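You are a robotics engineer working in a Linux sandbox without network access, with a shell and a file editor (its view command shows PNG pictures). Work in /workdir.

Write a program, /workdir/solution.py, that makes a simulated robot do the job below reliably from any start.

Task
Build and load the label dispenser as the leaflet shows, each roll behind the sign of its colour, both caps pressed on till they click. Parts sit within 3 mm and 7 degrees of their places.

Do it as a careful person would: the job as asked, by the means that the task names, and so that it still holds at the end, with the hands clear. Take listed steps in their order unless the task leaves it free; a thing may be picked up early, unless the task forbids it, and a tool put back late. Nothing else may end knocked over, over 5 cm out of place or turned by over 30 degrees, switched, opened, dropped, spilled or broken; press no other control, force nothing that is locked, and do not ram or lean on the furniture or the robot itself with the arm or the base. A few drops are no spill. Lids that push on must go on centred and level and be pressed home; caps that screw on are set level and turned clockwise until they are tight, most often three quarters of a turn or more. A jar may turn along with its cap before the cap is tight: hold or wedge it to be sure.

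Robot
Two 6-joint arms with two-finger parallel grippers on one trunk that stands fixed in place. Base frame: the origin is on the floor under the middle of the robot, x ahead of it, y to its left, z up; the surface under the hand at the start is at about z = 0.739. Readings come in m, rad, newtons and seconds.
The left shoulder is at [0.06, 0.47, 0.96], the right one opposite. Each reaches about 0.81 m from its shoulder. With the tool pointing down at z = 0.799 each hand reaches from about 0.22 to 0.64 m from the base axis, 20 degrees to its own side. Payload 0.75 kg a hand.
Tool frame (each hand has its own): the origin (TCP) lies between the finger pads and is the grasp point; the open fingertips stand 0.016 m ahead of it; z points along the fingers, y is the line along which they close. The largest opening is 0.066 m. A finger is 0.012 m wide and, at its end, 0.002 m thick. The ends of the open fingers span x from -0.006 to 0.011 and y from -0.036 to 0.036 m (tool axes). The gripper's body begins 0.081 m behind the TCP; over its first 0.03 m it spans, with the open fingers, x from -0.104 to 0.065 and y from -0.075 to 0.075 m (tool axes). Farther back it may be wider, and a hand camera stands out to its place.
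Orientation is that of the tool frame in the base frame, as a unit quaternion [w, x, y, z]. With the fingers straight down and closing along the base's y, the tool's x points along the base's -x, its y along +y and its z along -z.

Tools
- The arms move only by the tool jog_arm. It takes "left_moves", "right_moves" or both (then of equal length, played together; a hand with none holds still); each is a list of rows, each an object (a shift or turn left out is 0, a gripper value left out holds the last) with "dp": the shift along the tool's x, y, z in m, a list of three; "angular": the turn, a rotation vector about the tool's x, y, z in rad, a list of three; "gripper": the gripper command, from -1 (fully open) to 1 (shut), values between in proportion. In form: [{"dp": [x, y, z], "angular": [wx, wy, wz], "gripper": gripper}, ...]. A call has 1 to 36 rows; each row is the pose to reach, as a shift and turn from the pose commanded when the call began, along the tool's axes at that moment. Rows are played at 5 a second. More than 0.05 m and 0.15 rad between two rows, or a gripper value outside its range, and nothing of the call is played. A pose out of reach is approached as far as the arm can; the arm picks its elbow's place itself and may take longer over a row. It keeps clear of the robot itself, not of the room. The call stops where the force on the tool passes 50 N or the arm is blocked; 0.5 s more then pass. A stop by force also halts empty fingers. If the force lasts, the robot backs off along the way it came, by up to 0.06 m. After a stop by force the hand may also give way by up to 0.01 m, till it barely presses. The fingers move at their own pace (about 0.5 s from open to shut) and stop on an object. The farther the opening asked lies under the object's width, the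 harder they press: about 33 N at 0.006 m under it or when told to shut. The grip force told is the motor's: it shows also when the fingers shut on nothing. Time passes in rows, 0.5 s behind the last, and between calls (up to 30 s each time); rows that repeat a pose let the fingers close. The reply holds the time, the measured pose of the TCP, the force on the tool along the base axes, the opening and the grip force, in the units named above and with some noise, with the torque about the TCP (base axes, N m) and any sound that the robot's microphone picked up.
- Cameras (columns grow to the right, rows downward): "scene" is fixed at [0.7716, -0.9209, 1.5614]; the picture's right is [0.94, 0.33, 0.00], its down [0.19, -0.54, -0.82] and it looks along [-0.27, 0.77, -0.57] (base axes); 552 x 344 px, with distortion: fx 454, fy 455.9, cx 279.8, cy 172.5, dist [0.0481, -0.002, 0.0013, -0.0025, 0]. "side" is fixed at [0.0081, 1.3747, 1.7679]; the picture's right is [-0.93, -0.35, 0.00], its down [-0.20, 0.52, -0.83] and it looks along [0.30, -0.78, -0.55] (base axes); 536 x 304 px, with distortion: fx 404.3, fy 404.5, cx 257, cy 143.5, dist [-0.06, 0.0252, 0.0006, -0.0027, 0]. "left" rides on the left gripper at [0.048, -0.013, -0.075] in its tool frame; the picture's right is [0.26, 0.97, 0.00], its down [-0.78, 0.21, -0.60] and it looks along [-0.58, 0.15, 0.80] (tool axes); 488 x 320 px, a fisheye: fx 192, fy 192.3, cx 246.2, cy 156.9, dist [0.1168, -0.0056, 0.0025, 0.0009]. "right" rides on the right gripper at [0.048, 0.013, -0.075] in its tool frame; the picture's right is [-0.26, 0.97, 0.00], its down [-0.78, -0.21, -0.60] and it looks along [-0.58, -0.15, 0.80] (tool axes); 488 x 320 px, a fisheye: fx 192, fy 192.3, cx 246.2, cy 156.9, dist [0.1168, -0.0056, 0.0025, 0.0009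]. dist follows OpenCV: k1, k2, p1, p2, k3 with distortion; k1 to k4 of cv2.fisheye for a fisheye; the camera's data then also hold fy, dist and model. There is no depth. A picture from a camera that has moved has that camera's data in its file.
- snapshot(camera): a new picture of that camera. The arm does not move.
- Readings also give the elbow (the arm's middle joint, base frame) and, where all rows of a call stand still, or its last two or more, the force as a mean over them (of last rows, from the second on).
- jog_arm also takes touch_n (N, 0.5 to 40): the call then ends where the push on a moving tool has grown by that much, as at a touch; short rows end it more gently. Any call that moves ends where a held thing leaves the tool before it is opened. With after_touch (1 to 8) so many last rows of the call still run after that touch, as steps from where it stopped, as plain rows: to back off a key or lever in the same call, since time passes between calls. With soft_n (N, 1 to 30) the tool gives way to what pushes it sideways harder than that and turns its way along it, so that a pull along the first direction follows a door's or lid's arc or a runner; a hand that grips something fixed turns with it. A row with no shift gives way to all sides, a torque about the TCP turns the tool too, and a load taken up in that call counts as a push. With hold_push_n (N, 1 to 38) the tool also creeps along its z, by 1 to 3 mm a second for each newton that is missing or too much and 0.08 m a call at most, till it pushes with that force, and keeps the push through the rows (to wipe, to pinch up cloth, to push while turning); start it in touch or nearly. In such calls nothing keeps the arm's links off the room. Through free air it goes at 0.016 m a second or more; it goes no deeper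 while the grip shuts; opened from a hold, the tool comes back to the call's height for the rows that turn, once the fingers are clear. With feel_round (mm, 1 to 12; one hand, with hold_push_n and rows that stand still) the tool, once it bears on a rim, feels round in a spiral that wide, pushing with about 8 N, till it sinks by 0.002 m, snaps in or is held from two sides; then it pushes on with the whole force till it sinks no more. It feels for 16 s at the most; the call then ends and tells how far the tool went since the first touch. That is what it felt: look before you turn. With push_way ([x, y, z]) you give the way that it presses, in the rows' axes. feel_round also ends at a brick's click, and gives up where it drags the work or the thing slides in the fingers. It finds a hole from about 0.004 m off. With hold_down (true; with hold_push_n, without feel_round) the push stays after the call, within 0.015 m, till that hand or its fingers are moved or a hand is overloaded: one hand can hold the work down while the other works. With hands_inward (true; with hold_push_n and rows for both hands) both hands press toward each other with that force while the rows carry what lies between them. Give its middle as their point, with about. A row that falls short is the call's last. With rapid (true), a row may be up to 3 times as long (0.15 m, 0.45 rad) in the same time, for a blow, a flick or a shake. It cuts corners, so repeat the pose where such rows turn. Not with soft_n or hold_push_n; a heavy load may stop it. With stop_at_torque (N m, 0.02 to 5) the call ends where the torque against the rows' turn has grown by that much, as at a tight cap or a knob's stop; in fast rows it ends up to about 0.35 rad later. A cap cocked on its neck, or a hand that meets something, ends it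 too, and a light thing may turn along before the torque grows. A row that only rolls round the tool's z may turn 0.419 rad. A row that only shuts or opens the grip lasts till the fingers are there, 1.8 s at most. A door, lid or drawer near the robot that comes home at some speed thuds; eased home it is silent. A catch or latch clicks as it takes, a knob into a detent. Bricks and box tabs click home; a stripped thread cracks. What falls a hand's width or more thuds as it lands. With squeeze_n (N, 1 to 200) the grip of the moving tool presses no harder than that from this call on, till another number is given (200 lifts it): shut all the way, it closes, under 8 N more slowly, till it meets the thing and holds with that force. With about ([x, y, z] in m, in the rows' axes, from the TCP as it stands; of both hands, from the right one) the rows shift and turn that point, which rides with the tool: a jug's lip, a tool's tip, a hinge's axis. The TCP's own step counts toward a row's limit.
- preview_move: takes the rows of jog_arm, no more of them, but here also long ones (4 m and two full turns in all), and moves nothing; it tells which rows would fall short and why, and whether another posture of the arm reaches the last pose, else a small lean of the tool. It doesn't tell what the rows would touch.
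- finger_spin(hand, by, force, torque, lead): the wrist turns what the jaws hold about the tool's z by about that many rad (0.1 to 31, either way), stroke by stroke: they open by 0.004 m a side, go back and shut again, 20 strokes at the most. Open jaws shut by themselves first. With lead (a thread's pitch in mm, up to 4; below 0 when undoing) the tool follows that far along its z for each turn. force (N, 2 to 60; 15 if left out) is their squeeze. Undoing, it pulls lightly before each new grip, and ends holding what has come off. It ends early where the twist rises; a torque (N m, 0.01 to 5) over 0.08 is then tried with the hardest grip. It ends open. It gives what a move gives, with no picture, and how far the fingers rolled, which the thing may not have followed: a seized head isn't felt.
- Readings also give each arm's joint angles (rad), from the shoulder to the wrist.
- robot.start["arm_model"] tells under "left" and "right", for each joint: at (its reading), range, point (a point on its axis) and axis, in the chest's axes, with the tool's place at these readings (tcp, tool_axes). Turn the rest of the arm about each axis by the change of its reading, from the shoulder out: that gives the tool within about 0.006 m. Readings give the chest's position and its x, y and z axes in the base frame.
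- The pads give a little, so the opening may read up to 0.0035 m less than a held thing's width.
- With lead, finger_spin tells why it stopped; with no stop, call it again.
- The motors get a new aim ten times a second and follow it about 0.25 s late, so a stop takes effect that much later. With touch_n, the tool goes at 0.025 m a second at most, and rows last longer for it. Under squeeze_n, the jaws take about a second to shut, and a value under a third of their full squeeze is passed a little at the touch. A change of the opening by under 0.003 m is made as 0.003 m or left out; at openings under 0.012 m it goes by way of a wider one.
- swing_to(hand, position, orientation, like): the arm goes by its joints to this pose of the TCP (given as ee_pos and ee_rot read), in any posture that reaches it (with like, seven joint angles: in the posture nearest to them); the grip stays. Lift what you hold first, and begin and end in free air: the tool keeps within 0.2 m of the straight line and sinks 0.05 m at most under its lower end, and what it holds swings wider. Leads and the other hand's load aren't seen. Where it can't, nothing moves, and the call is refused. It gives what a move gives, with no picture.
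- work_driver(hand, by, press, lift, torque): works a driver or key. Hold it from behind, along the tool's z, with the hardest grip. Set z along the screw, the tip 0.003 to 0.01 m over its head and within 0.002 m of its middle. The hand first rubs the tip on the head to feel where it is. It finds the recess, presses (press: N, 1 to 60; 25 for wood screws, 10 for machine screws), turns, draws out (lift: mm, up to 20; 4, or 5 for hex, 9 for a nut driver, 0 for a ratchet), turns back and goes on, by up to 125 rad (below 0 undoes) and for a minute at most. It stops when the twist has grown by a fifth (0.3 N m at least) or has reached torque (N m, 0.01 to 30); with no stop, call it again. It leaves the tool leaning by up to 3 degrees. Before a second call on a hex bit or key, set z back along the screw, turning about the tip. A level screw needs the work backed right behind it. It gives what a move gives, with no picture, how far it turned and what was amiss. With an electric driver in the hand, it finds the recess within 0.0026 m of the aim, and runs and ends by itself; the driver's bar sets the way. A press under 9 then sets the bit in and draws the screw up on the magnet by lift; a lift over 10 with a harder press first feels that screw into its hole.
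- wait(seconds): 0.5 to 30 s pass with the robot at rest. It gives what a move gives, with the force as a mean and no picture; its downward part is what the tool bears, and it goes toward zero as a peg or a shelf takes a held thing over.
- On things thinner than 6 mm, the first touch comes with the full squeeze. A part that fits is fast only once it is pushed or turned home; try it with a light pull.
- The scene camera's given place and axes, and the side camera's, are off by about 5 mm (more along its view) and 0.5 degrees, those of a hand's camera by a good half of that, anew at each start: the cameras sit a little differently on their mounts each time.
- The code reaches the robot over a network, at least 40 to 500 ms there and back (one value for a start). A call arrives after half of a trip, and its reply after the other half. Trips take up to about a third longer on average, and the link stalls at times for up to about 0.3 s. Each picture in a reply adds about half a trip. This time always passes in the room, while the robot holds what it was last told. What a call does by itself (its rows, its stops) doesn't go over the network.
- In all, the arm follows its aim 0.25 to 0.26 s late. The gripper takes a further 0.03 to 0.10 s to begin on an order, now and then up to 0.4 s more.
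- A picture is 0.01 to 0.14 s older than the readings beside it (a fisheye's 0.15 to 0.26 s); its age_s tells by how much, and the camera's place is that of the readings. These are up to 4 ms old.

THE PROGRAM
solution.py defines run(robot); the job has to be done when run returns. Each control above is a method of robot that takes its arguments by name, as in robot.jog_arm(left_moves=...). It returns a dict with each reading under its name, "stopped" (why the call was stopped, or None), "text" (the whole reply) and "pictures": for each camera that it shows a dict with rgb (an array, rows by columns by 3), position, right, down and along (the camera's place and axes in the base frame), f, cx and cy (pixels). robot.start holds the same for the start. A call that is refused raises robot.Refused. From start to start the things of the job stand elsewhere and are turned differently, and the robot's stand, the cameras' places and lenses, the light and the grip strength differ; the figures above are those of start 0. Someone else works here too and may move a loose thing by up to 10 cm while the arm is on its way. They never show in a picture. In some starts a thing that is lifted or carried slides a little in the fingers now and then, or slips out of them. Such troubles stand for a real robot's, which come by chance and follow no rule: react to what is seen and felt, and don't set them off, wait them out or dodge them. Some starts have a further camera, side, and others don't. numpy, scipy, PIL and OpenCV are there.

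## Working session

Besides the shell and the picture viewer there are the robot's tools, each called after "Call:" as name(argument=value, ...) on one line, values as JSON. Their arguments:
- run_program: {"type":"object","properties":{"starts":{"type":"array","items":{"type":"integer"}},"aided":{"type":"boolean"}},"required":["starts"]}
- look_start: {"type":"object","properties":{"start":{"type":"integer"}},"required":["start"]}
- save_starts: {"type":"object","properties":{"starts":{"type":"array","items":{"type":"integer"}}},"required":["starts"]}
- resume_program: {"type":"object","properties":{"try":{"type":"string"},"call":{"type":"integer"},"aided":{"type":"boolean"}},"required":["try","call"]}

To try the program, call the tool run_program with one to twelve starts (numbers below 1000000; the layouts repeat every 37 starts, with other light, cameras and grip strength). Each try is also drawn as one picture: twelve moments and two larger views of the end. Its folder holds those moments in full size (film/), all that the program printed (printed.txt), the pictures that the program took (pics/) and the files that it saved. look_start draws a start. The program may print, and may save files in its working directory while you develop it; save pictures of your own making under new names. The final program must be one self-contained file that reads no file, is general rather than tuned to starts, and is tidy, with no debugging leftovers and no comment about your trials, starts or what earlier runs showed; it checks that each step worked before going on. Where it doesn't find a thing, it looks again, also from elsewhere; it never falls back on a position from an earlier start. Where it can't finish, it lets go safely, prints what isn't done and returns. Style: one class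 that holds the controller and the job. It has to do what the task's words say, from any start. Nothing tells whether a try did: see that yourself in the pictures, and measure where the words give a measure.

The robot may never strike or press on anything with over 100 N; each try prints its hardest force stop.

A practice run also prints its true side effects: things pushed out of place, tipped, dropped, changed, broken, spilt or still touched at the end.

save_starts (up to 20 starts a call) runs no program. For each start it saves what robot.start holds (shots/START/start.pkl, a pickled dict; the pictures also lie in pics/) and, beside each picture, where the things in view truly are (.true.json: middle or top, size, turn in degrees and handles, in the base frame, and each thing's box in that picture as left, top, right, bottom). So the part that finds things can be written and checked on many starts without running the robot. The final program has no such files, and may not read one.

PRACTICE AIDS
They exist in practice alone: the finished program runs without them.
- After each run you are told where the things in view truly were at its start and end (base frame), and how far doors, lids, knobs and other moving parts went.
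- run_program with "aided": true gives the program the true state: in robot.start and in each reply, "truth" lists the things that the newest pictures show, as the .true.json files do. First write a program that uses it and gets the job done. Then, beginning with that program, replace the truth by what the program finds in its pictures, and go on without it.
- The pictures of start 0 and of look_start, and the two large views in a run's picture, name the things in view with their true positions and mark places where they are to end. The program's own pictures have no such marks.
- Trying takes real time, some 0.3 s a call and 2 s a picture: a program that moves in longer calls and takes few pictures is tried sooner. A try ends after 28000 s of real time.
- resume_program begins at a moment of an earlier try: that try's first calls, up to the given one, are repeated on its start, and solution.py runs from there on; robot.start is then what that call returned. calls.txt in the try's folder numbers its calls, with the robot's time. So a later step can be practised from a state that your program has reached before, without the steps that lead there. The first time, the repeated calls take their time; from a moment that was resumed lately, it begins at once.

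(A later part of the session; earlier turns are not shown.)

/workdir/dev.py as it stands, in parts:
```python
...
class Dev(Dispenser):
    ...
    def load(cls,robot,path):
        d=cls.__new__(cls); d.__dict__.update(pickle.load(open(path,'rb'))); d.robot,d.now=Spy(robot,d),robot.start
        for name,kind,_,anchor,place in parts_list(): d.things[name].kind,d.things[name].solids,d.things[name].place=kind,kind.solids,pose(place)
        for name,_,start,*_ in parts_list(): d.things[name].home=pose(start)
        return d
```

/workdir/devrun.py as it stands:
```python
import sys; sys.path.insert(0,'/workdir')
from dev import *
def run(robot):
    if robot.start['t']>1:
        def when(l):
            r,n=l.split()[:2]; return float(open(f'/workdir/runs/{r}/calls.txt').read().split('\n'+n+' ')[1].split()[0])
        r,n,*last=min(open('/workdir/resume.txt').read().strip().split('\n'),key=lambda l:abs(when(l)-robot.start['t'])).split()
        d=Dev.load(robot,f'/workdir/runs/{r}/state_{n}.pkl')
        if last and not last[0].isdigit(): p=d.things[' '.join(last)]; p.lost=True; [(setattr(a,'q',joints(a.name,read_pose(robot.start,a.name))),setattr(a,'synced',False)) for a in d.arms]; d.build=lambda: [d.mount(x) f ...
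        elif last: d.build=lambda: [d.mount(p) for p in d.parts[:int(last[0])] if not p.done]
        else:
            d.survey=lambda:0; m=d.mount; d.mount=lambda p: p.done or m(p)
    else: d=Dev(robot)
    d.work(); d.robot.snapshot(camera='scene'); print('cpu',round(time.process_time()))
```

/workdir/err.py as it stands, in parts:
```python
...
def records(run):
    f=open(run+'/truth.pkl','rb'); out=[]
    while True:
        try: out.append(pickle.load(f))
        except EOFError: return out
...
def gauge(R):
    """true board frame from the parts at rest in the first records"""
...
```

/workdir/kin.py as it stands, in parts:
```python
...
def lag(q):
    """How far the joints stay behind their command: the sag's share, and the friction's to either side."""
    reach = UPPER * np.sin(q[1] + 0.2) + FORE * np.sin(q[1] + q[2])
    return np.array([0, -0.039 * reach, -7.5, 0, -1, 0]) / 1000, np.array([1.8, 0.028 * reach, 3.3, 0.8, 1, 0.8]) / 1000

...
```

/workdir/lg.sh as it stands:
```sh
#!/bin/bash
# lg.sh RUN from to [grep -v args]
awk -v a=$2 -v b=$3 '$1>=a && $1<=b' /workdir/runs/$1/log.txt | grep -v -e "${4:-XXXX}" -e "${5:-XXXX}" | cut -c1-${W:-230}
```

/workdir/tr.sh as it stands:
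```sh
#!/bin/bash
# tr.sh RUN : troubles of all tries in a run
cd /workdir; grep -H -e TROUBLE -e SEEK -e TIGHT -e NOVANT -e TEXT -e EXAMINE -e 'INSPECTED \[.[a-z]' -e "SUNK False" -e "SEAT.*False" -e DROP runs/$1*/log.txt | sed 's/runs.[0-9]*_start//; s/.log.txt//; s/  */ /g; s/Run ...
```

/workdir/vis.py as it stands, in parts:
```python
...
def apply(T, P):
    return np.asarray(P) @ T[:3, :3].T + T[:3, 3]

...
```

Call:
resume_program(try="033_start2004", call=437, aided=true)

```text
start 2004: the program ran to its end; ended at 1532 s after 96 calls; force stops 0; side effects: none; picture: runs/039_start2004/film.png
truly, at the start (base frame, m): divider plate middle [0.609, 0.342, 0.789], turned -90.0 degrees; divider plate middle [0.608, 0.297, 0.789], turned -90.0 degrees; divider plate middle [0.608, 0.252, 0.789], turned -90.0 degrees; divider plate middle [0.608, 0.207, 0.789], turned -90.0 degrees; roller middle [0.435, 0.275, 0.778], turned -90.0 degrees; roller middle [0.491, 0.275, 0.778], turned -90.0 degrees; sticker roll middle [0.615, -0.251, 0.796], turned -90.0 degrees; lane sign middle [0.509, -0.325, 0.779], turned -90.0 degrees; sticker roll middle [0.614, -0.336, 0.796], turned -90.0 degrees; lane sign middle [0.51, -0.175, 0.779], turned -90.0 degrees; sticker roll middle [0.615, -0.166, 0.796], turned -90.0 degrees; lane sign middle [0.51, -0.25, 0.779], turned -90.0 degrees; guide bar middle [0.426, 0.015, 0.776], turned -90.0 degrees; push cap middle [0.43, -0.185, 0.771], turned -90.0 degrees; push cap middle [0.43, -0.255, 0.771], turned -90.0 degrees; dispenser kit board middle [0.531, 0.015, 0.764], turned -90.0 degrees
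truly, at the end (base frame, m): divider plate middle [0.595, 0.104, 0.795], turned -90.0 degrees; divider plate middle [0.595, 0.044, 0.795], turned -90.0 degrees; divider plate middle [0.595, -0.016, 0.795], turned 90.0 degrees; divider plate middle [0.594, -0.076, 0.795], turned 90.0 degrees; roller middle [0.622, 0.014, 0.813], turned -90.0 degrees; roller middle [0.568, 0.015, 0.813], turned -90.0 degrees; sticker roll middle [0.595, 0.074, 0.843], turned -90.0 degrees; lane sign middle [0.509, -0.325, 0.779], turned -90.0 degrees; sticker roll middle [0.595, 0.014, 0.843], turned -90.0 degrees; lane sign middle [0.51, -0.175, 0.779], turned -90.0 degrees; sticker roll middle [0.595, -0.047, 0.843], turned -90.0 degrees; lane sign middle [0.51, -0.25, 0.779], turned -90.0 degrees; guide bar middle [0.507, 0.014, 0.796], turned -90.0 degrees; push cap middle [0.507, 0.112, 0.811], turned 13.0 degrees; push cap middle [0.507, -0.084, 0.811], turned 64.0 degrees
Not done: red sign, yellow sign, green sign.
cpu 41
```

```bash
cd /workdir && ./lg.sh 039_start2004 474 600 look vantage | grep -v -e sight -e settle | cut -c1-170 | head -14; cp runs/038_start2004/state_500.pkl runs/038_start2004/state_519.pkl; printf '038_start2004 519 green roll\n' > resume.txt; sed -n '519,521p' runs/038_start2004/calls.txt
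```

```text
475   SUNK True [-0.6 -0.6 4.7 | -2 -0 -0]
478   RELEASE red roll -0.6 -0.8 -1.7 -2.4
480   SEAT red roll True 201 0.79 [0.3 -1.0 0.5 | -0 0 1] 201 0.79 [0.2 -1.4 1.0 | -17 1 -1]
480 plan green roll 0.2s cost 8.6 right at [  7.9 -20.   21.6] dir [25.  25.4] cam 59
492   TOOK green roll w 22.3 slip [1.4 -0.7 -0.5 | 8 -0 2]
492 plan green roll 0.0s cost 6.6 right at [  9.3 -20.9  20.9] dir [24.3 25.4] cam 59
504   LOWER 14:(-0.4 -0.8 13.8 F4) 11:(-0.2 -0.9 10.7 F4) 7:(0.8 -0.3 9.4 F4) 4:(-0.5 -0.2 3.7 F4)  -2 -7 2]
506   SUNK True [-0.3 -0.5 3.9 | -4 -0 2]
509   RELEASE green roll -0.5 -0.5 -0.8 -35.9
511   SEAT green roll True 395 0.80 [-0.6 -1.0 0.9 | -0 -0 4] 395 0.79 [-0.7 -1.0 0.9 | -2 -17 7]
519 1554.0 s snapshot
520 1569.0 s jog_arm
521 1571.6 s jog_arm
```

Call:
resume_program(try="038_start2004", call=519, aided=true)

```text
start 2004: the program ran to its end; ended at 1791 s after 89 calls; force stops 0; side effects: none; picture: runs/040_start2004/film.png
truly, at the start (base frame, m): divider plate middle [0.609, 0.342, 0.789], turned -90.0 degrees; divider plate middle [0.608, 0.297, 0.789], turned -90.0 degrees; divider plate middle [0.608, 0.252, 0.789], turned -90.0 degrees; divider plate middle [0.608, 0.207, 0.789], turned -90.0 degrees; roller middle [0.435, 0.275, 0.778], turned -90.0 degrees; roller middle [0.491, 0.275, 0.778], turned -90.0 degrees; sticker roll middle [0.615, -0.251, 0.796], turned -90.0 degrees; lane sign middle [0.509, -0.325, 0.779], turned -90.0 degrees; sticker roll middle [0.614, -0.336, 0.796], turned -90.0 degrees; lane sign middle [0.51, -0.175, 0.779], turned -90.0 degrees; sticker roll middle [0.615, -0.166, 0.796], turned -90.0 degrees; lane sign middle [0.51, -0.25, 0.779], turned -90.0 degrees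; guide bar middle [0.426, 0.015, 0.776], turned -90.0 degrees; push cap middle [0.43, -0.185, 0.771], turned -90.0 degrees; push cap middle [0.43, -0.255, 0.771], turned -90.0 degrees; dispenser kit board middle [0.531, 0.015, 0.764], turned -90.0 degrees
truly, at the end (base frame, m): divider plate middle [0.595, 0.104, 0.795], turned -90.0 degrees; divider plate middle [0.595, 0.044, 0.795], turned -90.0 degrees; divider plate middle [0.595, -0.016, 0.795], turned 90.0 degrees; divider plate middle [0.595, -0.076, 0.795], turned 90.0 degrees; roller middle [0.622, 0.014, 0.813], turned -90.0 degrees; roller middle [0.568, 0.015, 0.813], turned -90.0 degrees; sticker roll middle [0.595, 0.074, 0.843], turned -90.0 degrees; lane sign middle [0.507, 0.075, 0.81], turned -90.0 degrees; sticker roll middle [0.595, 0.014, 0.843], turned -90.0 degrees; lane sign middle [0.51, -0.175, 0.779], turned -90.0 degrees; sticker roll middle [0.595, -0.046, 0.843], turned -90.0 degrees; lane sign middle [0.51, -0.25, 0.779], turned -90.0 degrees; guide bar middle [0.507, 0.015, 0.796], turned -90.0 degrees; push cap middle [0.507, 0.112, 0.811], turned 13.0 degrees; push cap middle [0.507, -0.084, 0.811], turned 64.0 degrees
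Not done: yellow sign, green sign.
cpu 24
```

```bash
cd /workdir && mkdir -p bak/r040 && cp vis.py kin.py kit.py job.py dev.py devrun.py bak/r040/ && cp devrun.py solution.py && df -h /workdir | tail -1
```

```text
/dev/vda        252G   12G   70G  14% /
```

Call:
run_program(starts=[2101,2102,2103,2104,2105,2106,2107,2108,2109,2110,2111,2112], aided=true)

```text
start 2101: the program ran to its end; ended at 1562 s after 637 calls; force stops 0; side effects: none; picture: runs/041_start2101/film.png
truly, at the start (base frame, m): divider plate middle [0.583, 0.363, 0.789], turned -86.0 degrees; divider plate middle [0.587, 0.318, 0.789], turned -86.0 degrees; divider plate middle [0.59, 0.273, 0.789], turned -86.0 degrees; divider plate middle [0.594, 0.228, 0.789], turned -86.0 degrees; roller middle [0.416, 0.282, 0.778], turned -86.0 degrees; roller middle [0.472, 0.286, 0.778], turned -86.0 degrees; sticker roll middle [0.64, -0.227, 0.796], turned -86.0 degrees; lane sign middle [0.541, -0.31, 0.779], turned -86.0 degrees; sticker roll middle [0.646, -0.312, 0.796], turned -86.0 degrees; lane sign middle [0.529, -0.161, 0.779], turned -86.0 degrees; sticker roll middle [0.633, -0.143, 0.796], turned -86.0 degrees; lane sign middle [0.535, -0.236, 0.779], turned -86.0 degrees; guide bar middle [0.429, 0.022, 0.776], turned -86.0 degrees; push cap middle [0.45, -0.177, 0.771], turned -86.0 degrees; push cap middle [0.456, -0.247, 0.771], turned -86.0 degrees; dispenser kit board middle [0.534, 0.03, 0.764], turned -86.0 degrees
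truly, at the end (base frame, m): divider plate middle [0.591, 0.125, 0.795], turned -86.0 degrees; divider plate middle [0.596, 0.066, 0.795], turned -85.0 degrees; divider plate middle [0.601, 0.005, 0.795], turned 94.0 degrees; divider plate middle [0.606, -0.055, 0.795], turned 95.0 degrees; roller middle [0.625, 0.037, 0.813], turned -86.0 degrees; roller middle [0.572, 0.034, 0.813], turned -86.0 degrees; sticker roll middle [0.594, 0.095, 0.843], turned -86.0 degrees; lane sign middle [0.506, 0.088, 0.81], turned -85.0 degrees; sticker roll middle [0.599, 0.036, 0.843], turned -86.0 degrees; lane sign middle [0.511, 0.029, 0.81], turned -85.0 degrees; sticker roll middle [0.603, -0.025, 0.843], turned -86.0 degrees; lane sign middle [0.516, -0.031, 0.81], turned -85.0 degrees; guide bar middle [0.511, 0.029, 0.796], turned -86.0 degrees; push cap middle [0.503, 0.126, 0.811], turned 19.0 degrees; push cap middle [0.518, -0.069, 0.811], turned -158.0 degrees
The dispenser is built and loaded.
cpu 183

start 2102: the program ran to its end; ended at 1395 s after 587 calls; force stops 0; side effects: none; picture: runs/041_start2102/film.png
truly, at the start (base frame, m): divider plate middle [0.537, 0.37, 0.775], turned -93.0 degrees; divider plate middle [0.535, 0.325, 0.775], turned -93.0 degrees; divider plate middle [0.533, 0.28, 0.775], turned -93.0 degrees; divider plate middle [0.531, 0.235, 0.775], turned -93.0 degrees; roller middle [0.361, 0.31, 0.763], turned -93.0 degrees; roller middle [0.417, 0.308, 0.763], turned -93.0 degrees; sticker roll middle [0.519, -0.223, 0.782], turned -93.0 degrees; lane sign middle [0.41, -0.293, 0.765], turned -93.0 degrees; sticker roll middle [0.515, -0.308, 0.782], turned -93.0 degrees; lane sign middle [0.418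, -0.143, 0.765], turned -93.0 degrees; sticker roll middle [0.523, -0.138, 0.782], turned -93.0 degrees; lane sign middle [0.414, -0.218, 0.765], turned -93.0 degrees; guide bar middle [0.342, 0.051, 0.761], turned -93.0 degrees; push cap middle [0.337, -0.149, 0.756], turned -93.0 degrees; push cap middle [0.334, -0.219, 0.756], turned -93.0 degrees; dispenser kit board middle [0.447, 0.046, 0.749], turned -93.0 degrees
truly, at the end (base frame, m): divider plate middle [0.515, 0.133, 0.781], turned -93.0 degrees; divider plate middle [0.512, 0.073, 0.781], turned -93.0 degrees; divider plate middle [0.509, 0.013, 0.781], turned -93.0 degrees; divider plate middle [0.506, -0.048, 0.781], turned -93.0 degrees; roller middle [0.537, 0.043, 0.798], turned -93.0 degrees; roller middle [0.483, 0.044, 0.798], turned -93.0 degrees; sticker roll middle [0.513, 0.103, 0.829], turned -93.0 degrees; lane sign middle [0.427, 0.108, 0.796], turned -93.0 degrees; sticker roll middle [0.51, 0.042, 0.829], turned -93.0 degrees; lane sign middle [0.424, 0.048, 0.796], turned -93.0 degrees; sticker roll middle [0.507, -0.018, 0.829], turned -93.0 degrees; lane sign middle [0.421, -0.012, 0.796], turned -93.0 degrees; guide bar middle [0.423, 0.048, 0.781], turned -93.0 degrees; push cap middle [0.427, 0.145, 0.797], turned -107.0 degrees; push cap middle [0.418, -0.051, 0.797], turned -92.0 degrees
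The dispenser is built and loaded.
cpu 151

start 2103: the program ran to its end; ended at 1459 s after 579 calls; force stops 0; side effects: none; picture: runs/041_start2103/film.png
truly, at the start (base frame, m): divider plate middle [0.513, 0.321, 0.782], turned -91.0 degrees; divider plate middle [0.512, 0.276, 0.782], turned -91.0 degrees; divider plate middle [0.511, 0.231, 0.782], turned -91.0 degrees; divider plate middle [0.511, 0.186, 0.782], turned -91.0 degrees; roller middle [0.339, 0.257, 0.771], turned -91.0 degrees; roller middle [0.395, 0.256, 0.771], turned -91.0 degrees; sticker roll middle [0.512, -0.272, 0.789], turned -91.0 degrees; lane sign middle [0.405, -0.345, 0.772], turned -91.0 degrees; sticker roll middle [0.51, -0.357, 0.789], turned -91.0 degrees; lane sign middle [0.408, -0.195, 0.772], turned -91.0 degrees; sticker roll middle [0.513, -0.187, 0.789], turned -91.0 degrees; lane sign middle [0.407, -0.27, 0.772], turned -91.0 degrees; guide bar middle [0.327, -0.003, 0.769], turned -91.0 degrees; push cap middle [0.328, -0.203, 0.764], turned -91.0 degrees; push cap middle [0.327, -0.273, 0.764], turned -91.0 degrees; dispenser kit board middle [0.432, -0.005, 0.757], turned -91.0 degrees
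truly, at the end (base frame, m): divider plate middle [0.498, 0.083, 0.788], turned -91.0 degrees; divider plate middle [0.497, 0.024, 0.788], turned -91.0 degrees; divider plate middle [0.496, -0.037, 0.788], turned -91.0 degrees; divider plate middle [0.494, -0.096, 0.788], turned 89.0 degrees; roller middle [0.523, -0.006, 0.806], turned -91.0 degrees; roller middle [0.469, -0.006, 0.806], turned -91.0 degrees; sticker roll middle [0.497, 0.054, 0.836], turned -91.0 degrees; lane sign middle [0.409, 0.055, 0.803], turned -91.0 degrees; sticker roll middle [0.496, -0.007, 0.836], turned -91.0 degrees; lane sign middle [0.408, -0.005, 0.803], turned -91.0 degrees; sticker roll middle [0.495, -0.067, 0.836], turned -91.0 degrees; lane sign middle [0.407, -0.065, 0.803], turned -91.0 degrees; guide bar middle [0.408, -0.005, 0.789], turned -91.0 degrees; push cap middle [0.41, 0.093, 0.804], turned 74.0 degrees; push cap middle [0.406, -0.103, 0.804], turned -136.0 degrees
The dispenser is built and loaded.
cpu 159

start 2104: the program ran to its end; ended at 1639 s after 698 calls; force stops 0; side effects: none; picture: runs/041_start2104/film.png
truly, at the start (base frame, m): divider plate middle [0.636, 0.295, 0.771], turned -92.0 degrees; divider plate middle [0.634, 0.25, 0.771], turned -92.0 degrees; divider plate middle [0.633, 0.205, 0.771], turned -92.0 degrees; divider plate middle [0.632, 0.16, 0.771], turned -92.0 degrees; roller middle [0.461, 0.233, 0.759], turned -92.0 degrees; roller middle [0.517, 0.231, 0.759], turned -92.0 degrees; sticker roll middle [0.629, -0.297, 0.778], turned -92.0 degrees; lane sign middle [0.522, -0.369, 0.761], turned -92.0 degrees; sticker roll middle [0.627, -0.382, 0.778], turned -92.0 degrees; lane sign middle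 [0.526, -0.219, 0.761], turned -92.0 degrees; sticker roll middle [0.631, -0.212, 0.778], turned -92.0 degrees; lane sign middle [0.524, -0.294, 0.761], turned -92.0 degrees; guide bar middle [0.446, -0.027, 0.757], turned -92.0 degrees; push cap middle [0.446, -0.227, 0.752], turned -92.0 degrees; push cap middle [0.444, -0.297, 0.752], turned -92.0 degrees; dispenser kit board middle [0.551, -0.03, 0.745], turned -92.0 degrees
truly, at the end (base frame, m): divider plate middle [0.618, 0.058, 0.777], turned -92.0 degrees; divider plate middle [0.616, -0.002, 0.777], turned -92.0 degrees; divider plate middle [0.614, -0.062, 0.777], turned 88.0 degrees; divider plate middle [0.613, -0.122, 0.777], turned 88.0 degrees; roller middle [0.642, -0.032, 0.794], turned -92.0 degrees; roller middle [0.588, -0.03, 0.794], turned -92.0 degrees; sticker roll middle [0.617, 0.03, 0.825], turned -92.0 degrees; lane sign middle [0.53, 0.031, 0.792], turned -91.0 degrees; sticker roll middle [0.615, -0.031, 0.825], turned -92.0 degrees; lane sign middle [0.528, -0.028, 0.792], turned -92.0 degrees; sticker roll middle [0.613, -0.092, 0.825], turned -92.0 degrees; lane sign middle [0.527, -0.088, 0.792], turned -92.0 degrees; guide bar middle [0.528, -0.029, 0.777], turned -92.0 degrees; push cap middle [0.53, 0.069, 0.793], turned -121.0 degrees; push cap middle [0.525, -0.127, 0.793], turned 54.0 degrees
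The dispenser is built and loaded.
cpu 182

start 2105: the program ran to its end; ended at 1333 s after 577 calls; force stops 0; side effects: none; picture: runs/041_start2105/film.png
truly, at the start (base frame, m): divider plate middle [0.583, 0.32, 0.778], turned -96.0 degrees; divider plate middle [0.578, 0.275, 0.778], turned -96.0 degrees; divider plate middle [0.574, 0.231, 0.778], turned -96.0 degrees; divider plate middle [0.569, 0.186, 0.778], turned -96.0 degrees; roller middle [0.404, 0.27, 0.767], turned -96.0 degrees; roller middle [0.46, 0.265, 0.767], turned -96.0 degrees; sticker roll middle [0.534, -0.27, 0.785], turned -96.0 degrees; lane sign middle [0.422, -0.334, 0.768], turned -96.0 degrees; sticker roll middle [0.525, -0.355, 0.785], turned -96.0 degrees; lane sign middle [0.437, -0.185, 0.768], turned -96.0 degrees; sticker roll middle [0.542, -0.186, 0.785], turned -96.0 degrees; lane sign middle [0.429, -0.26, 0.768], turned -96.0 degrees; guide bar middle [0.371, 0.012, 0.765], turned -96.0 degrees; push cap middle [0.356, -0.187, 0.76], turned -96.0 degrees; push cap middle [0.349, -0.257, 0.76], turned -96.0 degrees; dispenser base middle [0.515, -0.002, 0.775], turned -96.0 degrees
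truly, at the end (base frame, m): divider plate middle [0.547, 0.085, 0.784], turned -95.0 degrees; divider plate middle [0.541, 0.026, 0.784], turned -95.0 degrees; divider plate middle [0.536, -0.034, 0.784], turned -95.0 degrees; divider plate middle [0.53, -0.093, 0.784], turned 85.0 degrees; roller middle [0.565, -0.006, 0.802], turned -95.0 degrees; roller middle [0.512, -0.001, 0.802], turned -95.0 degrees; sticker roll middle [0.544, 0.057, 0.832], turned -95.0 degrees; lane sign middle [0.458, 0.064, 0.799], turned -96.0 degrees; sticker roll middle [0.538, -0.004, 0.832], turned -95.0 degrees; lane sign middle [0.452, 0.005, 0.799], turned -95.0 degrees; sticker roll middle [0.533, -0.065, 0.832], turned -95.0 degrees; lane sign middle [0.446, -0.056, 0.799], turned -96.0 degrees; guide bar middle [0.452, 0.004, 0.785], turned -95.0 degrees; push cap middle [0.461, 0.102, 0.8], turned -126.0 degrees; push cap middle [0.442, -0.093, 0.8], turned -95.0 degrees
The dispenser is built and loaded.
cpu 147

start 2106: the program ran to its end; ended at 1317 s after 566 calls; force stops 0; side effects: none; picture: runs/041_start2106/film.png
truly, at the start (base frame, m): divider plate middle [0.522, 0.255, 0.786], turned -90.0 degrees; divider plate middle [0.523, 0.21, 0.786], turned -90.0 degrees; divider plate middle [0.523, 0.165, 0.786], turned -90.0 degrees; divider plate middle [0.523, 0.12, 0.786], turned -90.0 degrees; roller middle [0.35, 0.186, 0.774], turned -90.0 degrees; roller middle [0.406, 0.186, 0.774], turned -90.0 degrees; sticker roll middle [0.537, -0.338, 0.793], turned -90.0 degrees; lane sign middle [0.432, -0.413, 0.776], turned -90.0 degrees; sticker roll middle [0.537, -0.423, 0.793], turned -90.0 degrees; lane sign middle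 [0.431, -0.263, 0.776], turned -90.0 degrees; sticker roll middle [0.536, -0.253, 0.793], turned -90.0 degrees; lane sign middle [0.432, -0.338, 0.776], turned -90.0 degrees; guide bar middle [0.345, -0.074, 0.772], turned -90.0 degrees; push cap middle [0.351, -0.274, 0.767], turned -90.0 degrees; push cap middle [0.352, -0.344, 0.767], turned -90.0 degrees; dispenser base middle [0.49, -0.073, 0.783], turned -90.0 degrees
truly, at the end (base frame, m): divider plate middle [0.513, 0.017, 0.792], turned -90.0 degrees; divider plate middle [0.513, -0.042, 0.792], turned -90.0 degrees; divider plate middle [0.514, -0.102, 0.792], turned 90.0 degrees; divider plate middle [0.515, -0.162, 0.792], turned 90.0 degrees; roller middle [0.54, -0.073, 0.809], turned -89.0 degrees; roller middle [0.487, -0.073, 0.809], turned -89.0 degrees; sticker roll middle [0.513, -0.014, 0.84], turned -89.0 degrees; lane sign middle [0.425, -0.013, 0.807], turned -89.0 degrees; sticker roll middle [0.514, -0.072, 0.84], turned -89.0 degrees; lane sign middle [0.426, -0.074, 0.807], turned -89.0 degrees; sticker roll middle [0.514, -0.134, 0.84], turned -89.0 degrees; lane sign middle [0.426, -0.133, 0.807], turned -90.0 degrees; guide bar middle [0.426, -0.074, 0.792], turned -89.0 degrees; push cap middle [0.425, 0.025, 0.807], turned 71.0 degrees; push cap middle [0.426, -0.171, 0.807], turned -89.0 degrees
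The dispenser is built and loaded.
cpu 157

start 2107: the program ran to its end; ended at 1499 s after 578 calls; force stops 0; side effects: none; picture: runs/041_start2107/film.png
truly, at the start (base frame, m): divider plate middle [0.495, 0.323, 0.784], turned -85.0 degrees; divider plate middle [0.499, 0.278, 0.784], turned -85.0 degrees; divider plate middle [0.503, 0.234, 0.784], turned -85.0 degrees; divider plate middle [0.507, 0.189, 0.784], turned -85.0 degrees; roller middle [0.329, 0.24, 0.772], turned -85.0 degrees; roller middle [0.384, 0.245, 0.772], turned -85.0 degrees; sticker roll middle [0.559, -0.266, 0.791], turned -85.0 degrees; lane sign middle [0.461, -0.35, 0.774], turned -85.0 degrees; sticker roll middle [0.567, -0.351, 0.791], turned -85.0 degrees; lane sign middle [0.448, -0.201, 0.774], turned -85.0 degrees; sticker roll middle [0.551, -0.181, 0.791], turned -85.0 degrees; lane sign middle [0.454, -0.276, 0.774], turned -85.0 degrees; guide bar middle [0.345, -0.02, 0.77], turned -85.0 degrees; push cap middle [0.369, -0.218, 0.765], turned -85.0 degrees; push cap middle [0.375, -0.288, 0.765], turned -85.0 degrees; dispenser kit board middle [0.45, -0.01, 0.758], turned -85.0 degrees
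truly, at the end (base frame, m): divider plate middle [0.505, 0.086, 0.79], turned -85.0 degrees; divider plate middle [0.511, 0.026, 0.79], turned -85.0 degrees; divider plate middle [0.517, -0.034, 0.79], turned -85.0 degrees; divider plate middle [0.522, -0.093, 0.79], turned 95.0 degrees; roller middle [0.54, 0.0, 0.807], turned -85.0 degrees; roller middle [0.487, -0.006, 0.807], turned -85.0 degrees; sticker roll middle [0.508, 0.056, 0.838], turned -85.0 degrees; lane sign middle [0.421, 0.048, 0.805], turned -85.0 degrees; sticker roll middle [0.514, -0.004, 0.838], turned -85.0 degrees; lane sign middle [0.427, -0.011, 0.805], turned -85.0 degrees; sticker roll middle [0.52, -0.063, 0.838], turned -85.0 degrees; lane sign middle [0.433, -0.071, 0.805], turned -85.0 degrees; guide bar middle [0.427, -0.011, 0.79], turned -85.0 degrees; push cap middle [0.417, 0.085, 0.806], turned -116.0 degrees; push cap middle [0.435, -0.11, 0.806], turned -39.0 degrees; red t-shirt middle [0.674, 0.521, 0.781], its own corners (two of the hem, then the upper outer ends) [[0.606, 0.522, 0.75], [0.667, 0.521, 0.75], [0.716, 0.435, 0.751], [0.611, 0.578, 0.749]], the middle of its top edge [0.777, 0.507, 0.75], 19% lying open
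The dispenser is built and loaded.
cpu 153

start 2108: the program ran to its end; ended at 1523 s after 633 calls; force stops 0; side effects: none; picture: runs/041_start2108/film.png
truly, at the start (base frame, m): divider plate middle [0.564, 0.25, 0.789], turned -94.0 degrees; divider plate middle [0.562, 0.205, 0.789], turned -94.0 degrees; divider plate middle [0.559, 0.16, 0.789], turned -94.0 degrees; divider plate middle [0.556, 0.115, 0.789], turned -94.0 degrees; roller middle [0.388, 0.193, 0.777], turned -94.0 degrees; roller middle [0.443, 0.19, 0.777], turned -94.0 degrees; sticker roll middle [0.538, -0.342, 0.796], turned -94.0 degrees; lane sign middle [0.428, -0.411, 0.779], turned -94.0 degrees; sticker roll middle [0.533, -0.427, 0.796], turned -94.0 degrees; lane sign middle [0.438, -0.261, 0.779], turned -94.0 degrees; sticker roll middle [0.543, -0.257, 0.796], turned -94.0 degrees; lane sign middle [0.433, -0.336, 0.779], turned -94.0 degrees; guide bar middle [0.365, -0.066, 0.776], turned -94.0 degrees; push cap middle [0.357, -0.266, 0.771], turned -94.0 degrees; push cap middle [0.361, -0.326, 0.771], turned -7.0 degrees; dispenser kit board middle [0.469, -0.073, 0.764], turned -94.0 degrees
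truly, at the end (base frame, m): divider plate middle [0.539, 0.014, 0.795], turned -93.0 degrees; divider plate middle [0.535, -0.047, 0.795], turned 87.0 degrees; divider plate middle [0.532, -0.106, 0.795], turned 87.0 degrees; divider plate middle [0.528, -0.166, 0.795], turned 87.0 degrees; roller middle [0.56, -0.079, 0.812], turned -93.0 degrees; roller middle [0.507, -0.076, 0.812], turned -93.0 degrees; sticker roll middle [0.537, -0.016, 0.843], turned -93.0 degrees; lane sign middle [0.449, -0.012, 0.81], turned -94.0 degrees; sticker roll middle [0.534, -0.076, 0.843], turned -93.0 degrees; lane sign middle [0.446, -0.071, 0.81], turned -94.0 degrees; sticker roll middle [0.53, -0.136, 0.843], turned -93.0 degrees; lane sign middle [0.442, -0.131, 0.81], turned -94.0 degrees; guide bar middle [0.445, -0.072, 0.796], turned -94.0 degrees; push cap middle [0.451, 0.027, 0.811], turned -124.0 degrees; push cap middle [0.439, -0.169, 0.811], turned 3.0 degrees
The dispenser is built and loaded.
cpu 202

start 2109: the program ran to its end; ended at 1397 s after 590 calls; force stops 0; side effects: none; picture: runs/041_start2109/film.png
truly, at the start (base frame, m): divider plate middle [0.514, 0.393, 0.779], turned -87.0 degrees; divider plate middle [0.517, 0.348, 0.779], turned -87.0 degrees; divider plate middle [0.519, 0.303, 0.779], turned -87.0 degrees; divider plate middle [0.521, 0.258, 0.779], turned -87.0 degrees; roller middle [0.345, 0.316, 0.767], turned -87.0 degrees; roller middle [0.401, 0.319, 0.767], turned -87.0 degrees; sticker roll middle [0.556, -0.198, 0.786], turned -87.0 degrees; lane sign middle [0.455, -0.279, 0.769], turned -87.0 degrees; sticker roll middle [0.56, -0.283, 0.786], turned -87.0 degrees; lane sign middle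 [0.447, -0.129, 0.769], turned -87.0 degrees; sticker roll middle [0.551, -0.114, 0.786], turned -87.0 degrees; lane sign middle [0.451, -0.204, 0.769], turned -87.0 degrees; guide bar middle [0.352, 0.056, 0.765], turned -87.0 degrees; push cap middle [0.367, -0.143, 0.76], turned -87.0 degrees; push cap middle [0.371, -0.213, 0.76], turned -87.0 degrees; dispenser base middle [0.497, 0.064, 0.776], turned -87.0 degrees
truly, at the end (base frame, m): divider plate middle [0.517, 0.154, 0.785], turned -87.0 degrees; divider plate middle [0.52, 0.094, 0.785], turned -87.0 degrees; divider plate middle [0.523, 0.034, 0.785], turned -87.0 degrees; divider plate middle [0.526, -0.026, 0.785], turned -87.0 degrees; roller middle [0.548, 0.065, 0.802], turned -87.0 degrees; roller middle [0.495, 0.064, 0.802], turned -87.0 degrees; sticker roll middle [0.518, 0.123, 0.833], turned -87.0 degrees; lane sign middle [0.431, 0.12, 0.8], turned -86.0 degrees; sticker roll middle [0.521, 0.066, 0.833], turned -87.0 degrees; lane sign middle [0.434, 0.06, 0.8], turned -87.0 degrees; sticker roll middle [0.524, 0.006, 0.833], turned -87.0 degrees; lane sign middle [0.438, 0.002, 0.8], turned -87.0 degrees; guide bar middle [0.434, 0.061, 0.785], turned -87.0 degrees; push cap middle [0.429, 0.158, 0.8], turned -177.0 degrees; push cap middle [0.439, -0.038, 0.8], turned 21.0 degrees
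The dispenser is built and loaded.
cpu 153

start 2110: the program ran to its end; ended at 1695 s after 773 calls; force stops 0; side effects: none; picture: runs/041_start2110/film.png
truly, at the start (base frame, m): divider plate middle [0.486, 0.271, 0.774], turned -95.0 degrees; divider plate middle [0.482, 0.226, 0.774], turned -95.0 degrees; divider plate middle [0.478, 0.181, 0.774], turned -95.0 degrees; divider plate middle [0.474, 0.136, 0.774], turned -95.0 degrees; roller middle [0.308, 0.218, 0.763], turned -95.0 degrees; roller middle [0.364, 0.213, 0.763], turned -95.0 degrees; sticker roll middle [0.445, -0.321, 0.781], turned -95.0 degrees; lane sign middle [0.333, -0.386, 0.764], turned -95.0 degrees; sticker roll middle [0.437, -0.405, 0.781], turned -95.0 degrees; lane sign middle [0.346, -0.237, 0.764], turned -95.0 degrees; sticker roll middle [0.452, -0.236, 0.781], turned -95.0 degrees; lane sign middle [0.34, -0.311, 0.764], turned -95.0 degrees; guide bar middle [0.278, -0.04, 0.761], turned -95.0 degrees; push cap middle [0.266, -0.24, 0.756], turned -95.0 degrees; push cap middle [0.26, -0.31, 0.756], turned -95.0 degrees; dispenser kit board middle [0.383, -0.049, 0.749], turned -95.0 degrees
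truly, at the end (base frame, m): divider plate middle [0.454, 0.035, 0.78], turned -95.0 degrees; divider plate middle [0.449, -0.024, 0.78], turned -95.0 degrees; divider plate middle [0.444, -0.084, 0.78], turned -95.0 degrees; divider plate middle [0.439, -0.145, 0.78], turned 85.0 degrees; roller middle [0.473, -0.057, 0.798], turned -95.0 degrees; roller middle [0.42, -0.052, 0.798], turned -95.0 degrees; sticker roll middle [0.452, 0.005, 0.828], turned -95.0 degrees; lane sign middle [0.365, 0.012, 0.795], turned -95.0 degrees; sticker roll middle [0.447, -0.056, 0.828], turned -95.0 degrees; lane sign middle [0.36, -0.047, 0.795], turned -95.0 degrees; sticker roll middle [0.442, -0.115, 0.828], turned -95.0 degrees; lane sign middle [0.354, -0.108, 0.795], turned -95.0 degrees; guide bar middle [0.36, -0.048, 0.781], turned -95.0 degrees; push cap middle [0.368, 0.051, 0.796], turned -164.0 degrees; push cap middle [0.351, -0.145, 0.796], turned -96.0 degrees
The dispenser is built and loaded.
cpu 164

start 2111: the program ran to its end; ended at 1562 s after 624 calls; force stops 0; side effects: none; picture: runs/041_start2111/film.png
truly, at the start (base frame, m): divider plate middle [0.549, 0.319, 0.772], turned -86.0 degrees; divider plate middle [0.552, 0.274, 0.772], turned -86.0 degrees; divider plate middle [0.555, 0.229, 0.772], turned -86.0 degrees; divider plate middle [0.558, 0.184, 0.772], turned -86.0 degrees; roller middle [0.381, 0.241, 0.761], turned -86.0 degrees; roller middle [0.437, 0.245, 0.761], turned -86.0 degrees; sticker roll middle [0.596, -0.272, 0.779], turned -86.0 degrees; lane sign middle [0.495, -0.353, 0.762], turned -86.0 degrees; sticker roll middle [0.601, -0.356, 0.779], turned -86.0 degrees; lane sign middle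 [0.486, -0.203, 0.762], turned -86.0 degrees; sticker roll middle [0.59, -0.187, 0.779], turned -86.0 degrees; lane sign middle [0.491, -0.278, 0.762], turned -86.0 degrees; guide bar middle [0.39, -0.019, 0.759], turned -86.0 degrees; push cap middle [0.392, -0.202, 0.754], turned 68.0 degrees; push cap middle [0.398, -0.281, 0.754], turned 99.0 degrees; dispenser kit board middle [0.495, -0.012, 0.747], turned -86.0 degrees
truly, at the end (base frame, m): divider plate middle [0.553, 0.081, 0.778], turned -86.0 degrees; divider plate middle [0.557, 0.022, 0.778], turned -86.0 degrees; divider plate middle [0.561, -0.038, 0.778], turned 94.0 degrees; divider plate middle [0.565, -0.098, 0.778], turned 94.0 degrees; roller middle [0.586, -0.006, 0.796], turned -86.0 degrees; roller middle [0.532, -0.011, 0.796], turned -86.0 degrees; sticker roll middle [0.555, 0.051, 0.826], turned -86.0 degrees; lane sign middle [0.468, 0.048, 0.793], turned -87.0 degrees; sticker roll middle [0.559, -0.008, 0.826], turned -86.0 degrees; lane sign middle [0.471, -0.013, 0.793], turned -87.0 degrees; sticker roll middle [0.563, -0.068, 0.826], turned -86.0 degrees; lane sign middle [0.474, -0.072, 0.793], turned -87.0 degrees; guide bar middle [0.471, -0.013, 0.779], turned -87.0 degrees; push cap middle [0.465, 0.084, 0.794], turned 173.0 degrees; push cap middle [0.477, -0.112, 0.794], turned -123.0 degrees
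The dispenser is built and loaded.
cpu 185

start 2112: the program ran to its end; ended at 1309 s after 576 calls; force stops 0; side effects: none; picture: runs/041_start2112/film.png
truly, at the start (base frame, m): divider plate middle [0.493, 0.258, 0.783], turned -94.0 degrees; divider plate middle [0.49, 0.214, 0.783], turned -94.0 degrees; divider plate middle [0.486, 0.169, 0.783], turned -94.0 degrees; divider plate middle [0.483, 0.124, 0.783], turned -94.0 degrees; roller middle [0.315, 0.204, 0.772], turned -94.0 degrees; roller middle [0.371, 0.2, 0.772], turned -94.0 degrees; sticker roll middle [0.46, -0.333, 0.791], turned -94.0 degrees; lane sign middle [0.35, -0.401, 0.773], turned -94.0 degrees; sticker roll middle [0.454, -0.418, 0.791], turned -94.0 degrees; lane sign middle [0.361, -0.251, 0.773], turned -94.0 degrees; sticker roll middle [0.466, -0.248, 0.791], turned -94.0 degrees; lane sign middle [0.356, -0.326, 0.773], turned -94.0 degrees; guide bar middle [0.29, -0.055, 0.77], turned -94.0 degrees; push cap middle [0.28, -0.255, 0.765], turned -94.0 degrees; push cap middle [0.275, -0.325, 0.765], turned -94.0 degrees; dispenser kit board middle [0.394, -0.063, 0.758], turned -94.0 degrees
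truly, at the end (base frame, m): divider plate middle [0.465, 0.022, 0.789], turned -94.0 degrees; divider plate middle [0.46, -0.037, 0.789], turned -94.0 degrees; divider plate middle [0.456, -0.097, 0.789], turned 86.0 degrees; divider plate middle [0.452, -0.157, 0.789], turned 86.0 degrees; roller middle [0.485, -0.069, 0.807], turned -94.0 degrees; roller middle [0.432, -0.066, 0.807], turned -94.0 degrees; sticker roll middle [0.463, -0.007, 0.837], turned -94.0 degrees; lane sign middle [0.374, 0.0, 0.804], turned -95.0 degrees; sticker roll middle [0.458, -0.069, 0.838], turned -94.0 degrees; lane sign middle [0.37, -0.06, 0.804], turned -94.0 degrees; sticker roll middle [0.454, -0.127, 0.838], turned -94.0 degrees; lane sign middle [0.366, -0.12, 0.804], turned -94.0 degrees; guide bar middle [0.37, -0.06, 0.79], turned -94.0 degrees; push cap middle [0.378, 0.037, 0.805], turned 86.0 degrees; push cap middle [0.364, -0.159, 0.805], turned -140.0 degrees
The dispenser is built and loaded.
cpu 164
```

```bash
cd /workdir; W=125 ./tr.sh 041 | grep -v "held False" | head -60; OMP_NUM_THREADS=1 E=1.9 python3 err.py 041 | grep -B1 "^  " | grep -v "^--" | sed 's/ believed-true.*//' | cut -c1-200
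```

```text
2101:470 TEXT stopped in row 12 (right hand): the held thing left the tool; the commanded pose is now the measured one
2101:471 TROUBLE ('the green roll slipped out') 
2101:477 SEEK green roll loose True [148, 149] [17.5, 16.6, 16.2] mid [ 84.1 -180.4 34.5] 18 6 9]
2103:143 EXAMINE
2104:227 SEAT far roller False 61 0.81 [0.1 1.7 0.0 | -0 -0 -0] 61 0.83 [0.4 1.8 0.2 | -2 -0 0]
2104:449 SEAT yellow roll False 266 0.84 [0.0 2.0 0.7 | 0 0 -1] 272 0.79 [-0.1 2.3 1.3 | 13 -7 -1]
2108:234 SEAT far roller False 62 0.74 [-0.1 0.1 0.0 | -0 0 1] 62 0.79 [-0.5 0.2 -0.1 | -2 0 6]
2108:340 TEXT DISTURBED ['right cap'] 43 0.10 [2.4 -1.6 0.0 | 0 0 -0]
2108:344 SEEK right cap loose True [108, 109] [7.5, 7.3, 7.3] mid [ -92. -259.8 9.2] -0 -0 -159]
2109:588 SEAT yellow roll False 251 0.77 [-0.7 1.9 1.2 | 0 -0 -2] 251 0.79 [-1.1 1.9 1.6 | -1 -1 -4]
2110:174 TEXT stopped in row 12 (left hand): the held thing left the tool; the commanded pose is now the measured one
2110:175 TROUBLE ('the far roller slipped out') 
2110:179 SEEK far roller loose True [57, 58] [5.3, 5.2, 4.9] mid [-98.7 260.5 16.3] 0 -0 1]
2110:391 TIGHT right -9 [ 60.8 0.4 164.7]
2110:415 SEAT yellow roll False 276 0.84 [-0.3 2.1 1.3 | -0 0 1] 276 0.82 [-0.4 2.1 1.9 | 5 2 2]
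2110:468 SEAT yellow roll False 262 0.81 [-0.2 1.8 0.8 | 0 0 2] 262 0.82 [-0.4 1.8 1.5 | 4 2 3]
2110:500 SUNK False [1.4 0.2 16.8 | 0 -0 -1]
2110:514 SUNK False [0.3 1.3 14.0 | -1 -0 4]
2110:612 SEAT green roll False 210 0.79 [-1.2 -2.1 1.0 | 0 0 2] 204 0.80 [-1.5 -2.1 1.3 | 4 -1 9]
2111:284 TROUBLE ('the left cap is not where it was') 
2111:289 SEEK left cap loose True [93, 94] [8.0, 8.0, 7.9] mid [-114.2 -183.1 9.5] -0 0 79]
2111:291 TEXT DISTURBED ['right cap'] 42 0.13 [1.4 0.1 -0.0 | 0 -0 -0]
2111:295 SEEK right cap loose True [96, 97] [8.1, 8.0, 8.0] mid [-113.2 -261.9 9.3] -0 0 454]
2111:617 SEAT divider 4 False 21 0.34 [0.0 -0.0 0.0 | 3 0 0] 21 0.50 [0.7 0.4 -0.1 | -0 13 -3]
041_start2102 base [ 0.4 -0.2  0.1]
  near roller [-2.  -0.2 -0.6][ 1.  -0.1  0.5]
041_start2104 base [-0.4  0.1  0.1]
  green sign [1.6 1.2 0. ][-0.5 -0.7 -0.1]
041_start2109 base [ 0.2 -0.9  0.1]
  green sign [1.8 2.2 0. ][-0.6 -0.6 -0. ]
041_start2111 base [ 0.6 -0.  -0.1]
  red sign [0.7 2.  0. ][-0.6 -0.9  0.1]  green sign [-0.7  1.8  0. ][ 0.3 -0.9  0. ]
```

```bash
cd /workdir && cat > t_bar.py <<'EOF'
from err import *
import re
rows=[]
for run in sorted(glob.glob('runs/041_*')+glob.glob('runs/033_*')+glob.glob('runs/030_*')):
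    R=records(run); G=gauge(R); L=open(run+'/log.txt').read().split('\n')
    first=lambda s:[int(l.split()[0]) for l in L if s in l][:1]
    if not first('plan red sign'): continue
    marks=[first('plan left cap')[0],first('plan yellow roll')[0],first('plan red sign')[0],9999]; o=[]
    for m in marks:
        bar=div=None
        for c,_,_,truth,O,state in R:
            if c>m: break
            P=lambda n:[apply(inv(G),np.array(t['centre'])*1000) for t in truth or [] if t['name']==n]
            if P('guide bar'): bar=P('guide bar')[0]
            if len(P('divider plate'))==4: div=np.mean(P('divider plate'),0)
        o.append((bar-div)[1])
    rel=[l.split('guide bar')[1].split() for l in L if 'RELEASE guide bar' in l][-1]
    rows.append([float(rel[0]),float(rel[1])]+o)
A=np.array(rows); print(A[np.abs(A).max(1)>1.3]); print(np.sqrt((A**2).mean(0)).round(2).tolist(),len(A)); print(np.corrcoef(A.T)[0].round(2).tolist())
EOF
OMP_NUM_THREADS=1 python3 t_bar.py; ./lg.sh 041_start2110 385 530 look vantage | grep -e plan -e RELEASE -e LOWER | cut -c1-150
```

```text
[[-0.4 -0.5 -1.4 -1.4 -1.4 -0.4]
 [ 0.6  0.7 -0.3 -0.3  0.7  1.7]]
[0.48, 0.59, 0.64, 0.65, 0.65, 0.75] 35
[1.0, 0.91, 0.71, 0.74, 0.71, 0.16]
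390 plan yellow roll 0.0s cost 0.1 right at [ 0.3  0.1 30.6] dir [9.7 0.2] cam 82
406   LOWER 15:(1.7 2.3 15.6 F4) 11:(1.5 2.4 10.7 F2) 7:(1.8 2.1 10.2 F-3) 4:(1.6 2.0 3.8 F2)  5 -3 -3]
413   RELEASE yellow roll 0.4 0.7 0.5 1.7
415 plan yellow roll 0.0s cost 0.2 right at [ 0.  0. 31.] dir [9.9 0. ] cam 82
431 plan yellow roll 0.0s cost 0.1 right at [ 1.4  0.1 35.2] dir [10.4  0.8] cam 82
455   LOWER 14:(1.7 4.5 18.9 F4) P2_18:(0.6 0.7 16.7 F-0) 13:(1.8 2.9 12.7 F2) 10:(2.0 3.7 12.8 F-2) P2_12:(0.2 -0.4 10.5 F-2) 7:(1.7 3.0 10.7 F-2) P2
466   RELEASE yellow roll 1.8 2.0 2.4 1.3
468 plan yellow roll 0.0s cost 0.2 right at [ 0.  0. 31.] dir [9.9 0. ] cam 82
484 plan yellow roll 0.0s cost 0.1 right at [ 1.3  0.1 31.2] dir [10.1  0.7] cam 82
498   LOWER 14:(1.9 3.8 17.7 F2) P2_17:(1.6 0.4 16.6 F-3)  1 -3 -2]
512   LOWER 14:(1.5 4.5 19.3 F-1) P2_19:(-1.1 2.1 17.1 F-3) 14:(0.9 1.2 15.7 F1) 10:(3.2 3.2 15.3 F-1) P2_15:(0.3 1.1 13.9 F-1)  -1 -4 2]
530   LOWER 14:(0.3 3.7 18.0 F2) P2_17:(-0.6 1.9 14.8 F-2) 11:(2.5 2.8 14.9 F-2) P2_14:(-0.7 0.6 12.9 F-2) 9:(-1.4 0.7 9.2 F-0) 6:(2.5 2.7 9.3 F-2) P2
```

```bash
cd /workdir && ./lg.sh 041_start2110 385 500 look sight | grep -e settle -e vantage -e SYNC -e TIGHT | cut -c1-165; OMP_NUM_THREADS=1 python3 - <<'EOF'
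import pickle,glob
from dev import *
for n in (390,415,431,468):
    s=pickle.load(open(f'runs/041_start2110/state_{n}.pkl','rb')); a=s['arms'][1]
    print(n,np.array2string(a.q,precision=2),(a.learnt*1e3).round().astype(int).tolist())
EOF
```

```text
387     settle [-0.0 1.4 0.9 | -3 -3 2] [0.5 1.4 0.9 | 5 -3 3] [0.1 0.2 -0.1 | 3 -1 -1]
391   TIGHT right -9 [ 60.8   0.4 164.7]
393   vantage left [ 40.1 139.2 128.3] 1.6s
402     settle [1.1 1.9 -2.5 | 1 1 -3] [1.3 2.1 1.0 | 5 -5 1] [3.3 1.2 3.3 | 10 -7 -0] [1.1 -0.7 3.1 | -3 -1 -1]
423     settle [2.4 3.8 4.6 | 11 -10 5] [2.4 3.4 4.5 | 11 -8 -1] [2.7 3.1 4.6 | 11 -8 -1] [2.7 3.0 4.7 | 11 -8 -1]
428     settle [2.3 4.4 4.9 | 15 -8 -2] [2.3 3.9 5.5 | 17 -10 -2] [1.7 2.0 4.6 | 11 -8 -3] [1.7 2.0 4.6 | 11 -8 -3]
434   vantage left [ 39.4 138.8 129.6] 1.4s
443     settle [2.5 2.4 4.1 | 15 -8 -3] [0.9 0.7 1.9 | 3 -3 -4] [0.7 1.7 1.8 | 3 -5 -2] [2.1 2.3 3.9 | 12 -9 7]
476     settle [1.5 4.9 7.6 | 21 -8 7] [3.3 2.3 4.2 | 13 -9 2] [2.0 2.1 3.1 | 10 -9 -2] [0.9 2.6 3.0 | 7 -7 -0]
481     settle [2.8 2.6 6.4 | 13 -11 -4] [2.7 2.6 4.9 | 13 -11 -2] [1.6 1.2 3.3 | 4 -7 1] [0.9 1.0 1.0 | 2 -3 3]
487   vantage left [ 39.4 140.1 130.5] 1.5s
496     settle [2.4 2.1 5.2 | 11 -8 -1] [2.0 2.0 2.4 | 9 -4 -1] [2.0 2.2 3.8 | 11 -4 -3] [2.0 2.2 3.8 | 11 -4 -3]
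390 [ 0.21  0.16  2.03 -0.11  0.82 -2.82] [[3, -5, 19, 2, -2, -1], [7, -7, 18, 4, -1, 2], [1, -11, 14, 2, -7, -5]]
415 [ 0.87  0.77  0.86 -0.19  1.42 -2.19] [[4, -9, 20, 1, -6, 2], [8, -13, 20, 3, -7, 6], [3, -19, 22, 0, -14, -2]]
431 [ 0.89  0.78  0.82 -0.2   1.46 -2.2 ] [[4, -11, 20, 0, -8, 3], [7, -17, 20, 1, -9, 6], [3, -19, 21, 0, -19, 2]]
468 [ 0.86  0.72  0.89 -0.19  1.37 -2.19] [[4, -13, 20, 0, -8, 3], [8, -20, 20, 0, -11, 6], [5, -20, 22, 0, -17, 3]]
```

```bash
cd /workdir && grep -n "^def lag" -A9 kin.py | cut -c1-150; OMP_NUM_THREADS=1 python3 - <<'EOF'
import pickle,glob
from dev import *
out=[]
for run in sorted(glob.glob('runs/041_*')+glob.glob('runs/033_*')+glob.glob('runs/030_*')+glob.glob('runs/026_*')):
    L=np.array([[a.learnt for a in pickle.load(open(f,'rb'))['arms']] for f in glob.glob(run+'/state_*.pkl')])*1e3
    for k in (0,1): out.append((np.abs(L[:,k]).max(),run[5:],k,np.median(L[:,k,0],0).round().astype(int).tolist(),np.abs(L[:,k]).max((0,1)).round().astype(int).tolist()))
out.sort(reverse=True)
for o in out[:8]: print(o[1:])
print(np.percentile([o[0] for o in out],(25,50,75,90)))
print([ (x*1e3).round() for x in lag(np.array([0.89,0.78,0.82,-0.2,1.46,-2.2]))])
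EOF
```

```text
45:def lag(q):
46-    """How far the joints stay behind their command: the sag's share, and the friction's to either side."""
47-    reach = UPPER * np.sin(q[1] + 0.2) + FORE * np.sin(q[1] + q[2])
48-    return np.array([0, -0.039 * reach, -7.5, 0, -1, 0]) / 1000, np.array([1.8, 0.028 * reach, 3.3, 0.8, 1, 0.8]) / 1000
49-
50-def read_pose(reply, hand):
51-    w, x, y, z = reply[hand + '_ee_rot']
52-    return pose(np.array(reply[hand + '_ee_pos']) * 1000, Rotation.from_quat([x, y, z, w]).as_rotvec())
('041_start2110', 1, [4, -7, 18, 0, -3, 2], [10, 22, 22, 9, 19, 12])
('041_start2106', 1, [0, -1, 1, 1, 0, -1], [3, 10, 17, 9, 13, 7])
('033_start2017', 1, [1, 0, -3, -1, 1, -1], [4, 6, 17, 9, 10, 9])
('030_start1010', 1, [1, 0, -1, -1, 1, 0], [4, 6, 17, 8, 10, 6])
('033_start2027', 0, [-1, -2, 2, 0, 0, -1], [6, 12, 16, 9, 12, 10])
('033_start2030', 1, [0, -2, 0, 0, 1, 0], [3, 10, 16, 9, 10, 6])
('041_start2103', 1, [0, 0, -1, 0, 1, 0], [3, 8, 16, 8, 9, 7])
('041_start2105', 1, [0, 0, 0, -1, 1, 1], [3, 6, 16, 9, 9, 7])
[ 9.2 11.  12.7 15.5]
[array([  0., -22.,  -8.,   0.,  -1.,   0.]), array([ 2., 16.,  3.,  1.,  1.,  1.])]
```

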